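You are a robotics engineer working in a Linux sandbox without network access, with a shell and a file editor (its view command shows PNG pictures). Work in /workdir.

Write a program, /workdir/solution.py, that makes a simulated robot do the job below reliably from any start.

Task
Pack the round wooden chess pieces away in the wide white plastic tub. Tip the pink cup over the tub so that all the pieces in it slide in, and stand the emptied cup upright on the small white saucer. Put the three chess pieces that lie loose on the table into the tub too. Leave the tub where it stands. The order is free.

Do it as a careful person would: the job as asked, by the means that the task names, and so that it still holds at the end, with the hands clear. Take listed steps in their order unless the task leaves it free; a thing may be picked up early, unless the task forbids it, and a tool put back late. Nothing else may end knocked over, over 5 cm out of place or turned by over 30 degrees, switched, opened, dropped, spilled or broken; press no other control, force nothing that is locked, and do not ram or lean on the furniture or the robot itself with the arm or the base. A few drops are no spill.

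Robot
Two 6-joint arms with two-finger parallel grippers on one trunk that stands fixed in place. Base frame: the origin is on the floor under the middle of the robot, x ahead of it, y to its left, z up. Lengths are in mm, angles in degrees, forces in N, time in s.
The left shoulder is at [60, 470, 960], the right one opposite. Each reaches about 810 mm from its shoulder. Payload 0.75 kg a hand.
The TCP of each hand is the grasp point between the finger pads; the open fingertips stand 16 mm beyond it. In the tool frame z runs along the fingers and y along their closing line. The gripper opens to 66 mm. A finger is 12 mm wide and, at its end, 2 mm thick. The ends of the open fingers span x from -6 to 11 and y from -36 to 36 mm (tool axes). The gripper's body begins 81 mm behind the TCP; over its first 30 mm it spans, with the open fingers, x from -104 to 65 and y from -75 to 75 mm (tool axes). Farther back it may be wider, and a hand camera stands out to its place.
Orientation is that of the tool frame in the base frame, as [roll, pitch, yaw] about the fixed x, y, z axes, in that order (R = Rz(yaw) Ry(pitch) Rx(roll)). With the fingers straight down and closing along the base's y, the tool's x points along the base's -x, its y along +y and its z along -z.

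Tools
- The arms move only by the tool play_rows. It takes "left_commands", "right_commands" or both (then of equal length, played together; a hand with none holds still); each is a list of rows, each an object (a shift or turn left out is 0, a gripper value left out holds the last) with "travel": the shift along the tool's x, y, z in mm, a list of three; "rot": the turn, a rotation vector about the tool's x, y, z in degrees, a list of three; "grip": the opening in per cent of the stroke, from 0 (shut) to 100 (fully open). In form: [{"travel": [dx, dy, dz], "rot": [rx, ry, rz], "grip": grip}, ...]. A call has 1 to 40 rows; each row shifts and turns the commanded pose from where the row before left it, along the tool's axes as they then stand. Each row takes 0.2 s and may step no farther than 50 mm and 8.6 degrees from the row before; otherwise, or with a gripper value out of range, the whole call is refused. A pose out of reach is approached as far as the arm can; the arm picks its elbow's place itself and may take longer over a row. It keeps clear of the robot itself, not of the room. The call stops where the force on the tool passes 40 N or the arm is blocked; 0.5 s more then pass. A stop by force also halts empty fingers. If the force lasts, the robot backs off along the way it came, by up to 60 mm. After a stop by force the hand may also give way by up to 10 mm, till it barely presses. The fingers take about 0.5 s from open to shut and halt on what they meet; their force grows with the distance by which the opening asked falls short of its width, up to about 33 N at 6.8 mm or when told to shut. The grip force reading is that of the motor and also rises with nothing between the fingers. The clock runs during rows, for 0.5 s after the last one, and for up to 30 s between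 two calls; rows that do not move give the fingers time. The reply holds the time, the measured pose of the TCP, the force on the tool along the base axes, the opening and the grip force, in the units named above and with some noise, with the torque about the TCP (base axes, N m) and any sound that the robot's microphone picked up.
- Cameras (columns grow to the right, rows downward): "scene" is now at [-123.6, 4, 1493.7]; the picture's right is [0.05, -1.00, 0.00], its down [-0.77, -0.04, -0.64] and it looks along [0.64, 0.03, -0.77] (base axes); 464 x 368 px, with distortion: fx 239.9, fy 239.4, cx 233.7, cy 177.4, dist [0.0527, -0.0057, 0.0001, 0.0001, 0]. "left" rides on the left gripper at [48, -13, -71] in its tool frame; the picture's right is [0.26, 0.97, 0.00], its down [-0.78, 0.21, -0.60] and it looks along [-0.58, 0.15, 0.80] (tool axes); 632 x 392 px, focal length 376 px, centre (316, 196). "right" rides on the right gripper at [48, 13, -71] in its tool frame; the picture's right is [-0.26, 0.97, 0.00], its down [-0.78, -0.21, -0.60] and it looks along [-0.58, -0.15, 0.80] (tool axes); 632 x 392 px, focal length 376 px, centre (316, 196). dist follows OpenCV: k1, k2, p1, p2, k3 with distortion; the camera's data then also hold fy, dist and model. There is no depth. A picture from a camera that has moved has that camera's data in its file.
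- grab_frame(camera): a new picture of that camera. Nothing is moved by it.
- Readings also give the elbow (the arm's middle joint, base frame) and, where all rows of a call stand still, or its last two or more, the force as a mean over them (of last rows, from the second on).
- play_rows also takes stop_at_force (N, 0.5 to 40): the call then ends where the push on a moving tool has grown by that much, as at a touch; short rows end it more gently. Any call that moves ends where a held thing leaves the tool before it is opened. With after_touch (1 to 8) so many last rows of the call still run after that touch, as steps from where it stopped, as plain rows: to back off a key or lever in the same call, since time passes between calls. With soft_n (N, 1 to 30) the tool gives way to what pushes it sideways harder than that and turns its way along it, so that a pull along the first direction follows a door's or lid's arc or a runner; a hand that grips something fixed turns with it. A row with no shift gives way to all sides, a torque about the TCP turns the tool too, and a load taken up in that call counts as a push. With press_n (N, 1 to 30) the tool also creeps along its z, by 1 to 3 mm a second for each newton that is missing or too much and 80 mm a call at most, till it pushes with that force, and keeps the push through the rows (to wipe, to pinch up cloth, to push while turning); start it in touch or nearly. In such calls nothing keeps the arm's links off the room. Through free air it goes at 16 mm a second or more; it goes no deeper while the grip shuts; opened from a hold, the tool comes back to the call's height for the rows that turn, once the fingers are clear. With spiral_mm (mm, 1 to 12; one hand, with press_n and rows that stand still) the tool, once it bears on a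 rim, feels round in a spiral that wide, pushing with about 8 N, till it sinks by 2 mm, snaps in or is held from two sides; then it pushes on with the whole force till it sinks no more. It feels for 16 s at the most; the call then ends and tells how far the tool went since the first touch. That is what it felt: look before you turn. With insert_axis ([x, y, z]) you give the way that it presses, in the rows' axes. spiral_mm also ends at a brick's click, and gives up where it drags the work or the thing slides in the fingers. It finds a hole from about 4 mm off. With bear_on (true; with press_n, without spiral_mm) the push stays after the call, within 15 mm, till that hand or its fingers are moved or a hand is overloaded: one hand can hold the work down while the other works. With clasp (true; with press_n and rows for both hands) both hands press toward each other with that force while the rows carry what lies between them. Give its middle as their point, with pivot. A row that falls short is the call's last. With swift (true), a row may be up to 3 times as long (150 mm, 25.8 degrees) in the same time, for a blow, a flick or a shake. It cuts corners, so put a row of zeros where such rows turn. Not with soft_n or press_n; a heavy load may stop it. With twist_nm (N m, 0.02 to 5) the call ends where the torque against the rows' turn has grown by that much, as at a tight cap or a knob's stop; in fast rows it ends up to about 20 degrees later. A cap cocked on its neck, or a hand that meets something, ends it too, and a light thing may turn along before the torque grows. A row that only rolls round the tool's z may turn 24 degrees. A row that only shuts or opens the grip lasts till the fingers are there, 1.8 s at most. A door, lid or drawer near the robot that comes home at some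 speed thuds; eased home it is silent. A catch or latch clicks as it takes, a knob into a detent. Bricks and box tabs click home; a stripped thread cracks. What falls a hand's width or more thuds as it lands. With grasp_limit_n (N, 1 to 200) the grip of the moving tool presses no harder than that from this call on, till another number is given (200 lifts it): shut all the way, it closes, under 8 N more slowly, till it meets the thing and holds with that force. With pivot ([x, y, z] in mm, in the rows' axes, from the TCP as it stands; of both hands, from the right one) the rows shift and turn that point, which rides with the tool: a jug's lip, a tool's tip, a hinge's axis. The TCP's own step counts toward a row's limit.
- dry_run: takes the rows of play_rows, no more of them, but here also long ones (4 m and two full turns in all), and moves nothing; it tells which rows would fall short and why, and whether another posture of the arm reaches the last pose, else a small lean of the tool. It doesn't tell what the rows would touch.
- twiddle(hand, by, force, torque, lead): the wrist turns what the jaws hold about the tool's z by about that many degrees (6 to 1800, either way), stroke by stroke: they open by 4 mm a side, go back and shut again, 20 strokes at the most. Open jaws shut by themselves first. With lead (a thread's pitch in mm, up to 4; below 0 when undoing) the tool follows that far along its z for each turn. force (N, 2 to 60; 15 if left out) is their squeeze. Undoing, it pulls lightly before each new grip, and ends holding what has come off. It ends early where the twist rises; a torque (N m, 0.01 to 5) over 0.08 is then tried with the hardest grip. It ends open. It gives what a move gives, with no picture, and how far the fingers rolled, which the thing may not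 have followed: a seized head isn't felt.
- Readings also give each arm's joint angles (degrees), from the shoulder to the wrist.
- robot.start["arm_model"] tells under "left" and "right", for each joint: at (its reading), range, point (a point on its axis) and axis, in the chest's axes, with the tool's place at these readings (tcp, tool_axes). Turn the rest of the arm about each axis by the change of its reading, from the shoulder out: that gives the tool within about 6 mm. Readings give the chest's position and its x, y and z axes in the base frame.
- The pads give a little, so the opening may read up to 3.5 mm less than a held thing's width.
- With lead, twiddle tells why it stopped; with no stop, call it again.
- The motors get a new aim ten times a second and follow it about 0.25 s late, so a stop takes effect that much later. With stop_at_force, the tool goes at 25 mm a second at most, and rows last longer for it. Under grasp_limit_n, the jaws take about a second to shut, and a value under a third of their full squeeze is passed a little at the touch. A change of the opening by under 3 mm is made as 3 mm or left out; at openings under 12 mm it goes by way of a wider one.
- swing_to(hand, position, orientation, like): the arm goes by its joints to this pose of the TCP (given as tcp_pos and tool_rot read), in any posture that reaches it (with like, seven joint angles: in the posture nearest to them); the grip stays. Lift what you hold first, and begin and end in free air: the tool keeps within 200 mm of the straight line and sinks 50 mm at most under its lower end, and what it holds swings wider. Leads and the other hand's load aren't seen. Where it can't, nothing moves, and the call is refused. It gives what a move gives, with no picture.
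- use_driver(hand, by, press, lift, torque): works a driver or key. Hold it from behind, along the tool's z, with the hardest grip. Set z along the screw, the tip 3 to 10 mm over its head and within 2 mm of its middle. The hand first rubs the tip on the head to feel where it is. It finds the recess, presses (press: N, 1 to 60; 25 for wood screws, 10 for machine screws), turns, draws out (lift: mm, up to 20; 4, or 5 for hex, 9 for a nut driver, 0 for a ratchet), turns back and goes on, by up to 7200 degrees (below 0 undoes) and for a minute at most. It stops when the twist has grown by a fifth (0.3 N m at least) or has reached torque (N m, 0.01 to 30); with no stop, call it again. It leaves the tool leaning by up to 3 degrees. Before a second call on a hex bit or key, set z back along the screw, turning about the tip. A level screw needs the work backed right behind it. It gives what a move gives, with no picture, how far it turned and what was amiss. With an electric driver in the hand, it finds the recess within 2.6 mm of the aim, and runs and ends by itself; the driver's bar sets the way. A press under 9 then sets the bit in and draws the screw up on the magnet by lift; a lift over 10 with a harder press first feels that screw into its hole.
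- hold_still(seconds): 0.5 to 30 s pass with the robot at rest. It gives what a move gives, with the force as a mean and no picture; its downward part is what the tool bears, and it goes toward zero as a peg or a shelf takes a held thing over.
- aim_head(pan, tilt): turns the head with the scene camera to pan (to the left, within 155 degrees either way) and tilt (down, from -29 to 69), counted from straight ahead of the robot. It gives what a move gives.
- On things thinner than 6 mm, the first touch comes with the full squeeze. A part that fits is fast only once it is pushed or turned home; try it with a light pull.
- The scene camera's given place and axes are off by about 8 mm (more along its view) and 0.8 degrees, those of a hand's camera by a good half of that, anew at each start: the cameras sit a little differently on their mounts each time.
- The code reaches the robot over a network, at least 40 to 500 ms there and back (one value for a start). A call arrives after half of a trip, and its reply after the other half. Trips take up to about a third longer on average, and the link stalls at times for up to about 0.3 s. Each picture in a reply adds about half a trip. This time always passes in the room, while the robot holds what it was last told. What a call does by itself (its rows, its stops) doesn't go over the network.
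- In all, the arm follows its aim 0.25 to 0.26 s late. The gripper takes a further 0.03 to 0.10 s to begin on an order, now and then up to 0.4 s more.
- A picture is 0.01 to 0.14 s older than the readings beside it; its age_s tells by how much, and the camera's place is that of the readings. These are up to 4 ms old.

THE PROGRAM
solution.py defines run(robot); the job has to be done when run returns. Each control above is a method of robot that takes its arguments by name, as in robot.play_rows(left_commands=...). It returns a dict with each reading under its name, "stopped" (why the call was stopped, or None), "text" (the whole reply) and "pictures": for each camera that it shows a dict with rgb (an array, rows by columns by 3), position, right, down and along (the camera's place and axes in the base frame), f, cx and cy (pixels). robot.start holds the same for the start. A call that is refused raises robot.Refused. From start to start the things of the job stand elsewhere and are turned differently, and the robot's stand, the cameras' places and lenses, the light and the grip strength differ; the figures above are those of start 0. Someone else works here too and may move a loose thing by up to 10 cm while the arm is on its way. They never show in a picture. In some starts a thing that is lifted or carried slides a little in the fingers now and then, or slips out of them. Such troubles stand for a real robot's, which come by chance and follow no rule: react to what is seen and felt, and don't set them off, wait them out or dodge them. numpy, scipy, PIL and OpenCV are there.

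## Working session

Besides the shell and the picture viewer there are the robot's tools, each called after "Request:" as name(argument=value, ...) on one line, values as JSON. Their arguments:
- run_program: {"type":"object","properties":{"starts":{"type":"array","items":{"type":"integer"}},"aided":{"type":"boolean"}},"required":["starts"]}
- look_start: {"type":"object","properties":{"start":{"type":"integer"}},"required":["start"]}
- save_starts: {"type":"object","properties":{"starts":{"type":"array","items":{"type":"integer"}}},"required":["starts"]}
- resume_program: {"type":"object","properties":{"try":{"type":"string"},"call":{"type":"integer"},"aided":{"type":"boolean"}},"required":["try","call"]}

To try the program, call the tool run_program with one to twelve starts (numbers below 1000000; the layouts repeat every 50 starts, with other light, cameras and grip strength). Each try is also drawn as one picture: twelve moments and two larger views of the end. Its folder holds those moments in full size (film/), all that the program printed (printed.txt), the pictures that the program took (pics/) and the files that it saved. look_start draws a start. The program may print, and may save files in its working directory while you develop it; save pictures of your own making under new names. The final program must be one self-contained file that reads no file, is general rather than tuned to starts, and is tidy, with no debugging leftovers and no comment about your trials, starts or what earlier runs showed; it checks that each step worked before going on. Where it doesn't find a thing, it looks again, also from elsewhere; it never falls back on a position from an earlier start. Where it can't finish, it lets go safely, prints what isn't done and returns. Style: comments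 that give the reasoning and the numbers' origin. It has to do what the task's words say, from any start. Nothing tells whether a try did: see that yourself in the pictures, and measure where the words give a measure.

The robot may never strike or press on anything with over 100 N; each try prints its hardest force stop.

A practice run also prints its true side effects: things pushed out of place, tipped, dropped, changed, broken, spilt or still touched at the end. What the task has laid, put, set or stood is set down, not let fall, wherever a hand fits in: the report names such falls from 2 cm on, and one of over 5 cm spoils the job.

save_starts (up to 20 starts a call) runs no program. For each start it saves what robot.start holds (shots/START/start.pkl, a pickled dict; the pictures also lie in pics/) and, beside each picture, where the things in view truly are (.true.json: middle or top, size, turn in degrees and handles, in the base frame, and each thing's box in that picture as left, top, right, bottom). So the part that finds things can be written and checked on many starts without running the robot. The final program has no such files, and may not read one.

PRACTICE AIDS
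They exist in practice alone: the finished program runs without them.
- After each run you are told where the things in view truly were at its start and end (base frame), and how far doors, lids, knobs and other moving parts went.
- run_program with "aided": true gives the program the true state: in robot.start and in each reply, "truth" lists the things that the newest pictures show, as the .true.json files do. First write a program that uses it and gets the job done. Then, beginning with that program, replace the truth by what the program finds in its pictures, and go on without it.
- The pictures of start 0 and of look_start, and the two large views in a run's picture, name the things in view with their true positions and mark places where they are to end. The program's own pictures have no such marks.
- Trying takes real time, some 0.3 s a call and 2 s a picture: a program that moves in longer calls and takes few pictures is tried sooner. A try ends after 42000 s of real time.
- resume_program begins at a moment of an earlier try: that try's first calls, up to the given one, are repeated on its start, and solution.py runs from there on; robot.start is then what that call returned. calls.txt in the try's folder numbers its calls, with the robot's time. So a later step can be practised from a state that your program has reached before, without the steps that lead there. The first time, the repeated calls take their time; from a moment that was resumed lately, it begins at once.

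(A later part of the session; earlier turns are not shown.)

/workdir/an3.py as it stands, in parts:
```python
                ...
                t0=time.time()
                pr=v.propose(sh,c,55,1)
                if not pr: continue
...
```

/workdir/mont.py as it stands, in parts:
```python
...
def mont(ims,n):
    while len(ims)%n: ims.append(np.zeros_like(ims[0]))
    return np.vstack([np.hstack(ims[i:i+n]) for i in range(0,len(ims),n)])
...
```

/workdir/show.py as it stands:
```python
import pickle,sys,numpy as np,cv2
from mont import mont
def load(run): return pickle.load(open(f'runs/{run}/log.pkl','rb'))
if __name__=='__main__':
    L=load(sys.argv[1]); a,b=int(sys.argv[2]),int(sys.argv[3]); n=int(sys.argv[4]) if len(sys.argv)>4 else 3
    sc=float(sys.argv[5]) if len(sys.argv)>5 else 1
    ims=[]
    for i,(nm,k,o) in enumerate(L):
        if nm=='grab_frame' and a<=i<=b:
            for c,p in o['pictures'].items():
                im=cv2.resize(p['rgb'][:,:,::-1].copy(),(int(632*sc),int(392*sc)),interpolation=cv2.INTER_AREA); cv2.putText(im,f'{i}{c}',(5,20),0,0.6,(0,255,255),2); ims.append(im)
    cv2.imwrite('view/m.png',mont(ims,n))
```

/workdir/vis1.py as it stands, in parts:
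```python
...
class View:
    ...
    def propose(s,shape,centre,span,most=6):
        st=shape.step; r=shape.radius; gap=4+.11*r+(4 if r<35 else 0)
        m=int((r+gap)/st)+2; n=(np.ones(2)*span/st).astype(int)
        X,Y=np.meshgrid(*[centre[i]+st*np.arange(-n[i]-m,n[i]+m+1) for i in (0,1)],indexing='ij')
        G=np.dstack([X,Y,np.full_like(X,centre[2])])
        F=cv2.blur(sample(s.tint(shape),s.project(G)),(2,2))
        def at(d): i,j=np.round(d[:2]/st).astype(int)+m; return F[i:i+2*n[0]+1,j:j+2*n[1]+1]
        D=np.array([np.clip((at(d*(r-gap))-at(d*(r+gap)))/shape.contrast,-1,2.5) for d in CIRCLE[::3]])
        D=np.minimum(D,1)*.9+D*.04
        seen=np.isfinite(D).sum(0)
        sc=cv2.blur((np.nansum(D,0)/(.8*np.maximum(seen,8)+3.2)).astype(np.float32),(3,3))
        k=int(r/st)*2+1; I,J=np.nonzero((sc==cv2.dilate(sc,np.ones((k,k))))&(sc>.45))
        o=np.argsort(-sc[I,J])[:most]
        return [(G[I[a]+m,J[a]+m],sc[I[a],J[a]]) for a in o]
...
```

View /workdir/start0/pics/000_scene.png

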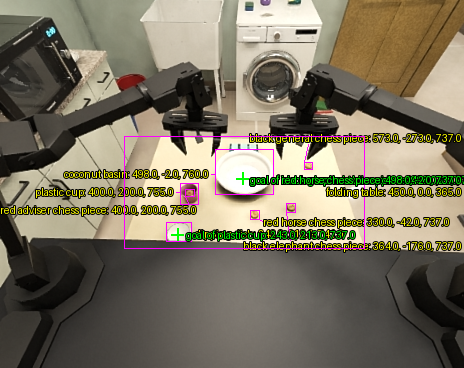

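```bash
cd /workdir && python3 show.py 005_start3 5 40 4 0.75 && cp view/m.png view/a.png && python3 show.py 005_start8 5 40 4 0.75 && cp view/m.png view/b.png; nproc; python3 -c "
import cv2,numpy,scipy;print(cv2.__version__,numpy.__version__,scipy.__version__)"; cat mont.py
```

```text
2
4.12.0 2.3.5 1.16.1
import pickle,numpy as np,cv2,sys
def mont(ims,n):
    while len(ims)%n: ims.append(np.zeros_like(ims[0]))
    return np.vstack([np.hstack(ims[i:i+n]) for i in range(0,len(ims),n)])
if __name__=='__main__':
  for k in range(3):
    ims=[]
    for s in range(k*12,min(30,k*12+12)):
        d=pickle.load(open(f'shots/{s}/start.pkl','rb'))
        im=d['pictures']['scene']['rgb'][:,:,::-1].copy()
        im=cv2.resize(im,(464,368))
        cv2.putText(im,str(s),(5,20),0,0.7,(0,255,255),2)
        ims.append(im)
    cv2.imwrite(f'view/scene{k}.png',mont(ims,4))
```

View /workdir/view/a.png

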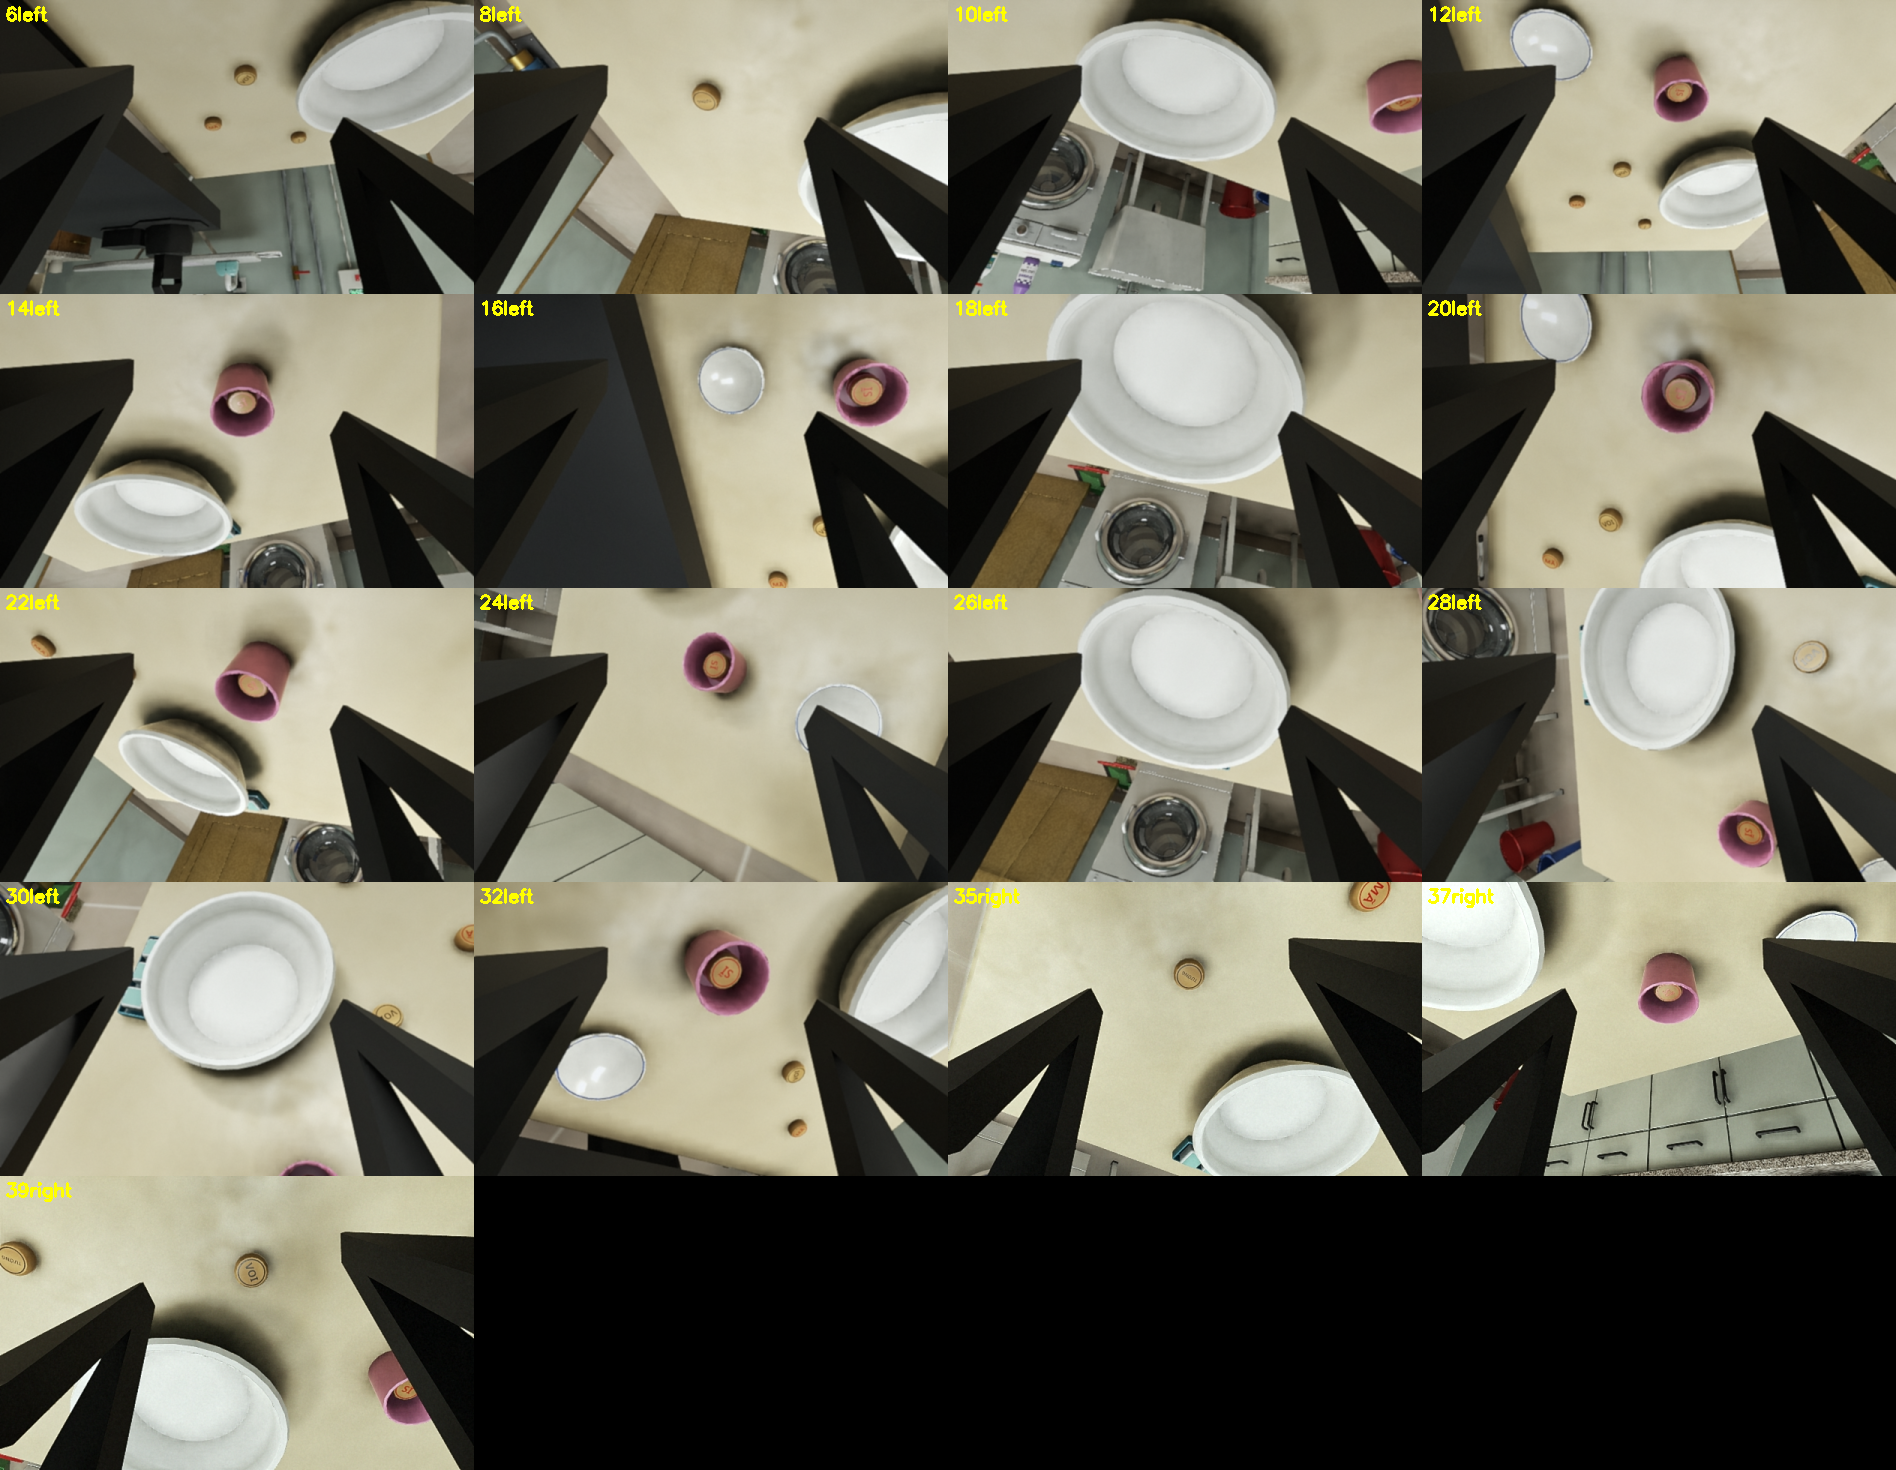

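View /workdir/view/b.png

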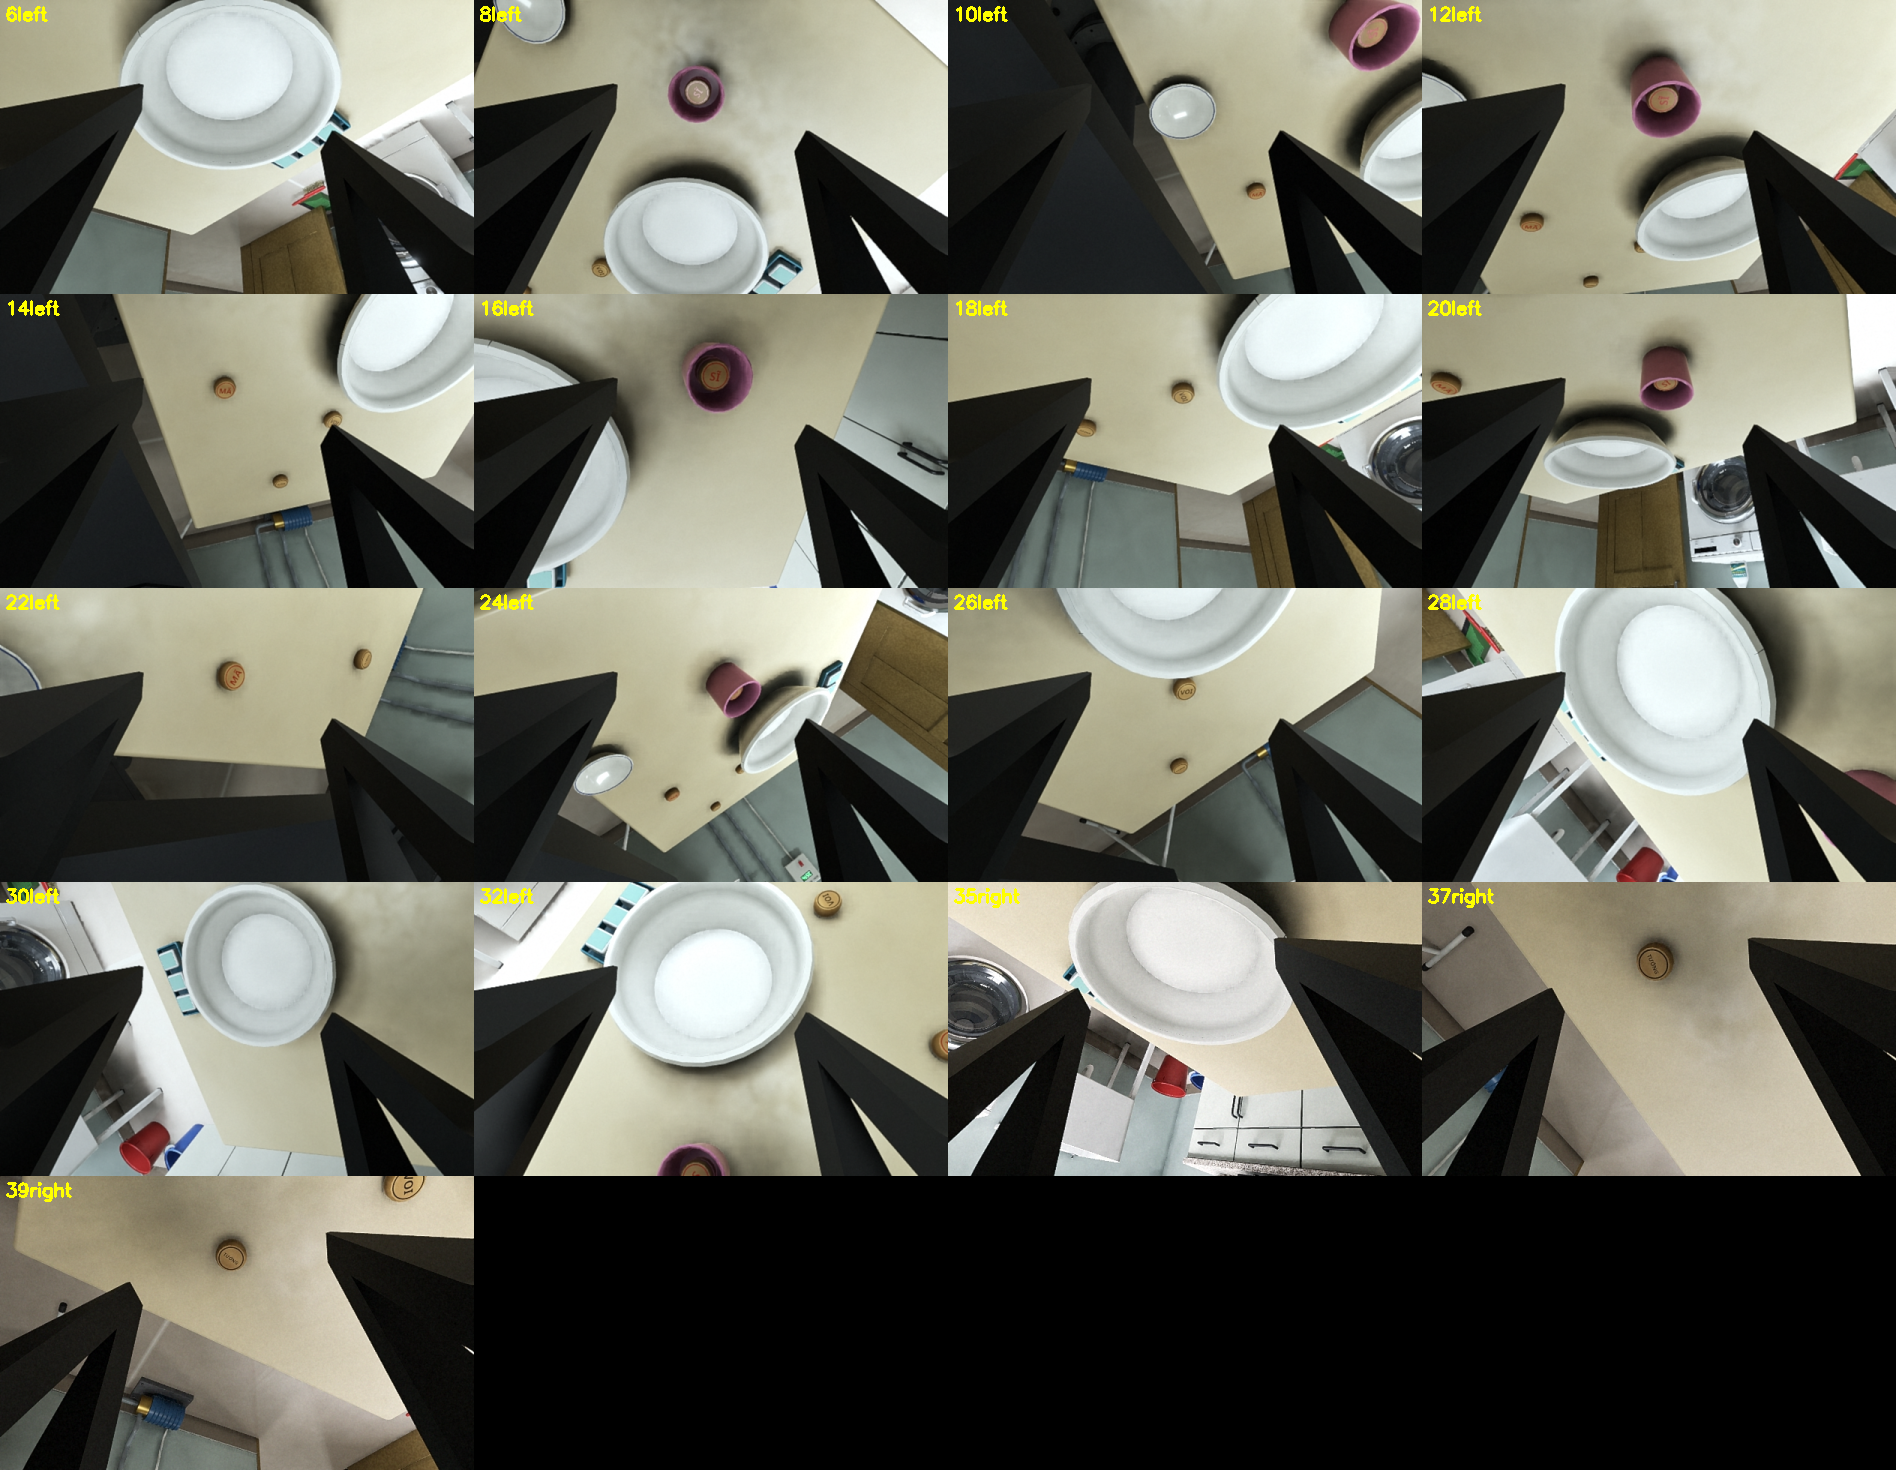

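```bash
cd /workdir && cat > an4.py <<'E'
import numpy as np,cv2
from show import load,mont
LOG=np.log(np.arange(256,dtype=np.float32)+12)
ims=[]
for s,i in [(3,28),(3,12),(8,35),(8,24),(23,12),(20,14),(12,10),(1,4)]:
    L=load(f'005_start{s}')
    while not L[i][2].get('pictures'): i+=1
    p=list(L[i][2]['pictures'].values())[0]; rgb=cv2.resize(p['rgb'],(632,392)); l=cv2.GaussianBlur(LOG[rgb],(0,0),1)
    a=l@np.float32([1,0,-1]); b=l@np.float32([1,-2,1])
    m=(rgb.min(2)>110)&(a>np.percentile(a[rgb.min(2)>110],50))
    a0=np.median(a[m]); b0=np.median(b[m]); print(s,i,a0,b0,np.median(rgb[m],0))
    cm=lambda x:cv2.applyColorMap(np.clip(128+x*128,0,255).astype(np.uint8),cv2.COLORMAP_JET)
    ims+=[rgb[:,:,::-1].copy(),cm((a-a0)/.4),cm((b-b0)/.3)]
cv2.imwrite('view/m.png',cv2.resize(mont(ims,6),None,fx=.5,fy=.5,interpolation=cv2.INTER_AREA))
E
python3 an4.py
```

```text
3 28 0.18032455 -0.1200304 [204. 198. 169.]
3 12 0.17507553 -0.11786747 [201. 195. 167.]
8 35 0.12645912 -0.05626774 [209. 202. 187.]
8 24 0.18781376 -0.15240955 [187. 184. 153.]
23 12 0.061915398 -0.059470654 [227. 227. 212.]
20 14 0.16326094 -0.07338333 [238. 227. 201.]
12 10 0.18468904 -0.07520008 [205. 193. 168.]
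1 4 0.011971474 -0.020152092 [187. 187. 186.]
```

View /workdir/view/m.png

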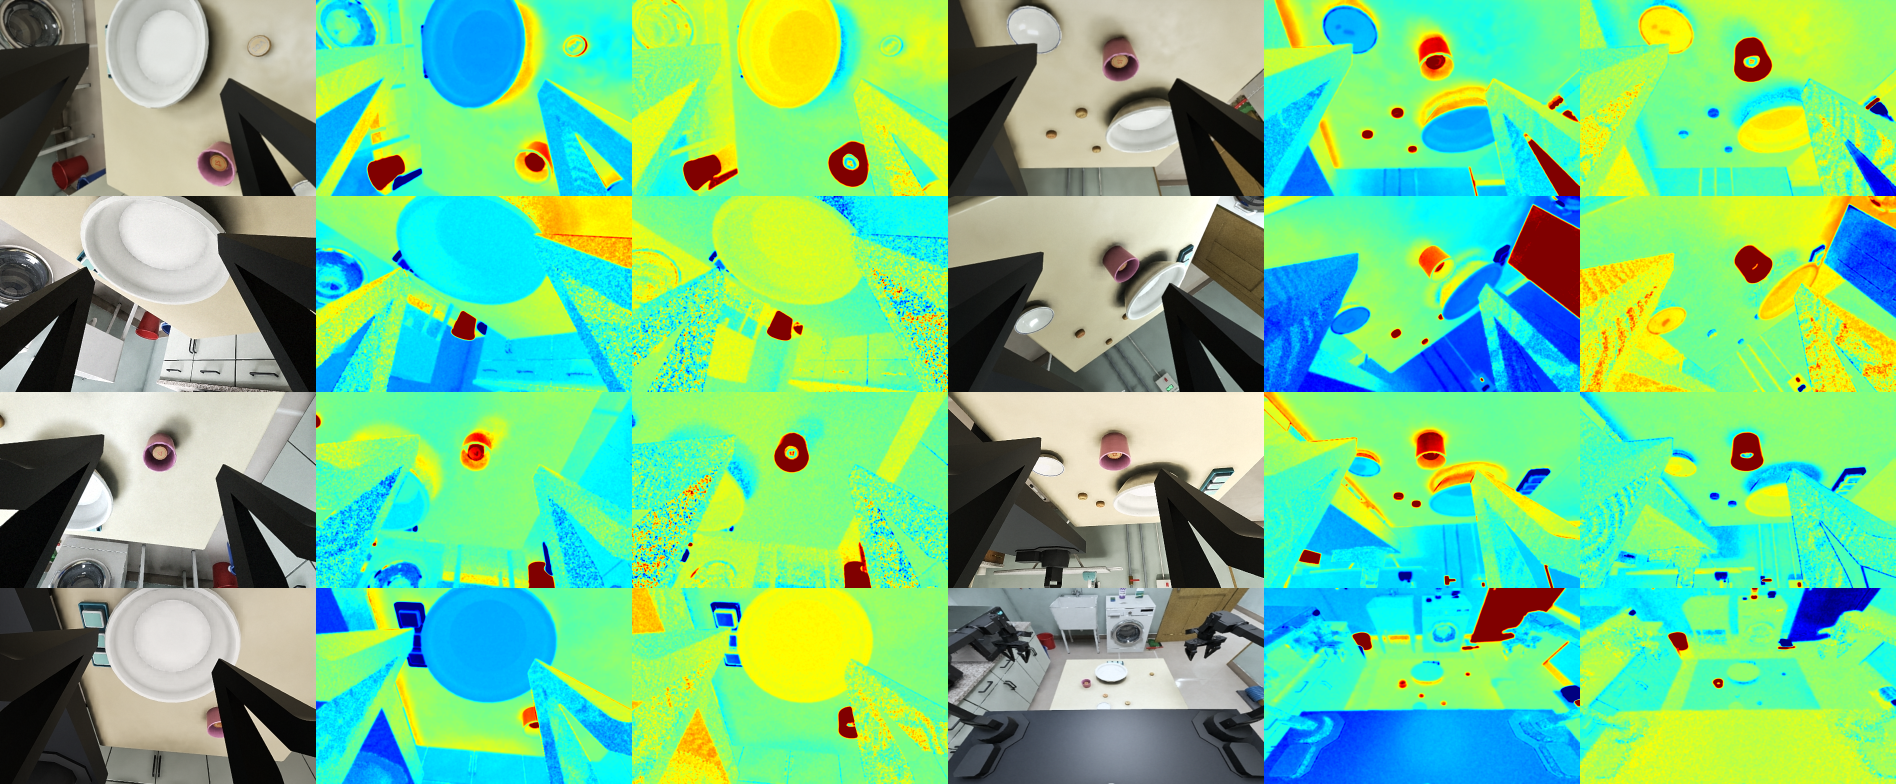

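```bash
cd /workdir && sed -i 's/F=cv2.blur(sample(s.tint(shape),s.project(G)),(2,2))/F=cv2.GaussianBlur(sample(s.tint(shape),s.project(G)),(3,3),.7)/' vis1.py && sed -i 's/v.propose(sh,c,55,1)/v.propose(sh,c,20+.13*np.linalg.norm(c-v.p),1)/' an3.py && python3 an3.py
```

```text
1 left [ 45.2 -11.  -75.1] [-0.4  1.7  0.5 -1.9]
1 right [ 42.1  14.7 -73.4] [-0.3 -1.1  0.3  1. ]
3 left [ 43.5 -11.9 -62.8] [-0.1  0.4  0.1 -0.4]
3 right [ 43.8  10.  -69.9] [-0.3 -1.1  0.2  1. ]
7 left [ 46.  -17.  -69.2] [ 0.2 -1.  -0.3  1.1]
7 right [ 56.   16.1 -70.4] [ 2.2  9.7 -2.  -8.8]
8 left [ 51.9 -13.7 -67.8] [-0.3  1.3  0.4 -1.5]
8 right [ 43.   14.1 -70.1] [-0.6 -2.4  0.5  2.2]
10 left [ 56.  -15.8 -75.4] [ 0.  -0.1 -0.   0.1]
10 right [ 44.2  15.8 -76.8] [-0.  -0.2  0.   0.1]
12 left [ 46.9 -12.7 -76.8] [-0.3  1.1  0.3 -1.2]
12 right [ 52.8  13.8 -78.9] [-0.  -0.1  0.   0.1]
20 left [ 50.9 -10.3 -75.6] [-0.9  3.5  0.9 -3.9]
20 right [ 53.8  12.3 -76.2] [-0.2 -0.7  0.1  0.6]
23 left [ 48.6 -15.8 -76.9] [ 0.9 -3.5 -1.   3.9]
23 right [ 51.2  11.2 -73.7] [ 0.7  2.9 -0.6 -2.6]
0.003929805300245506 516
```

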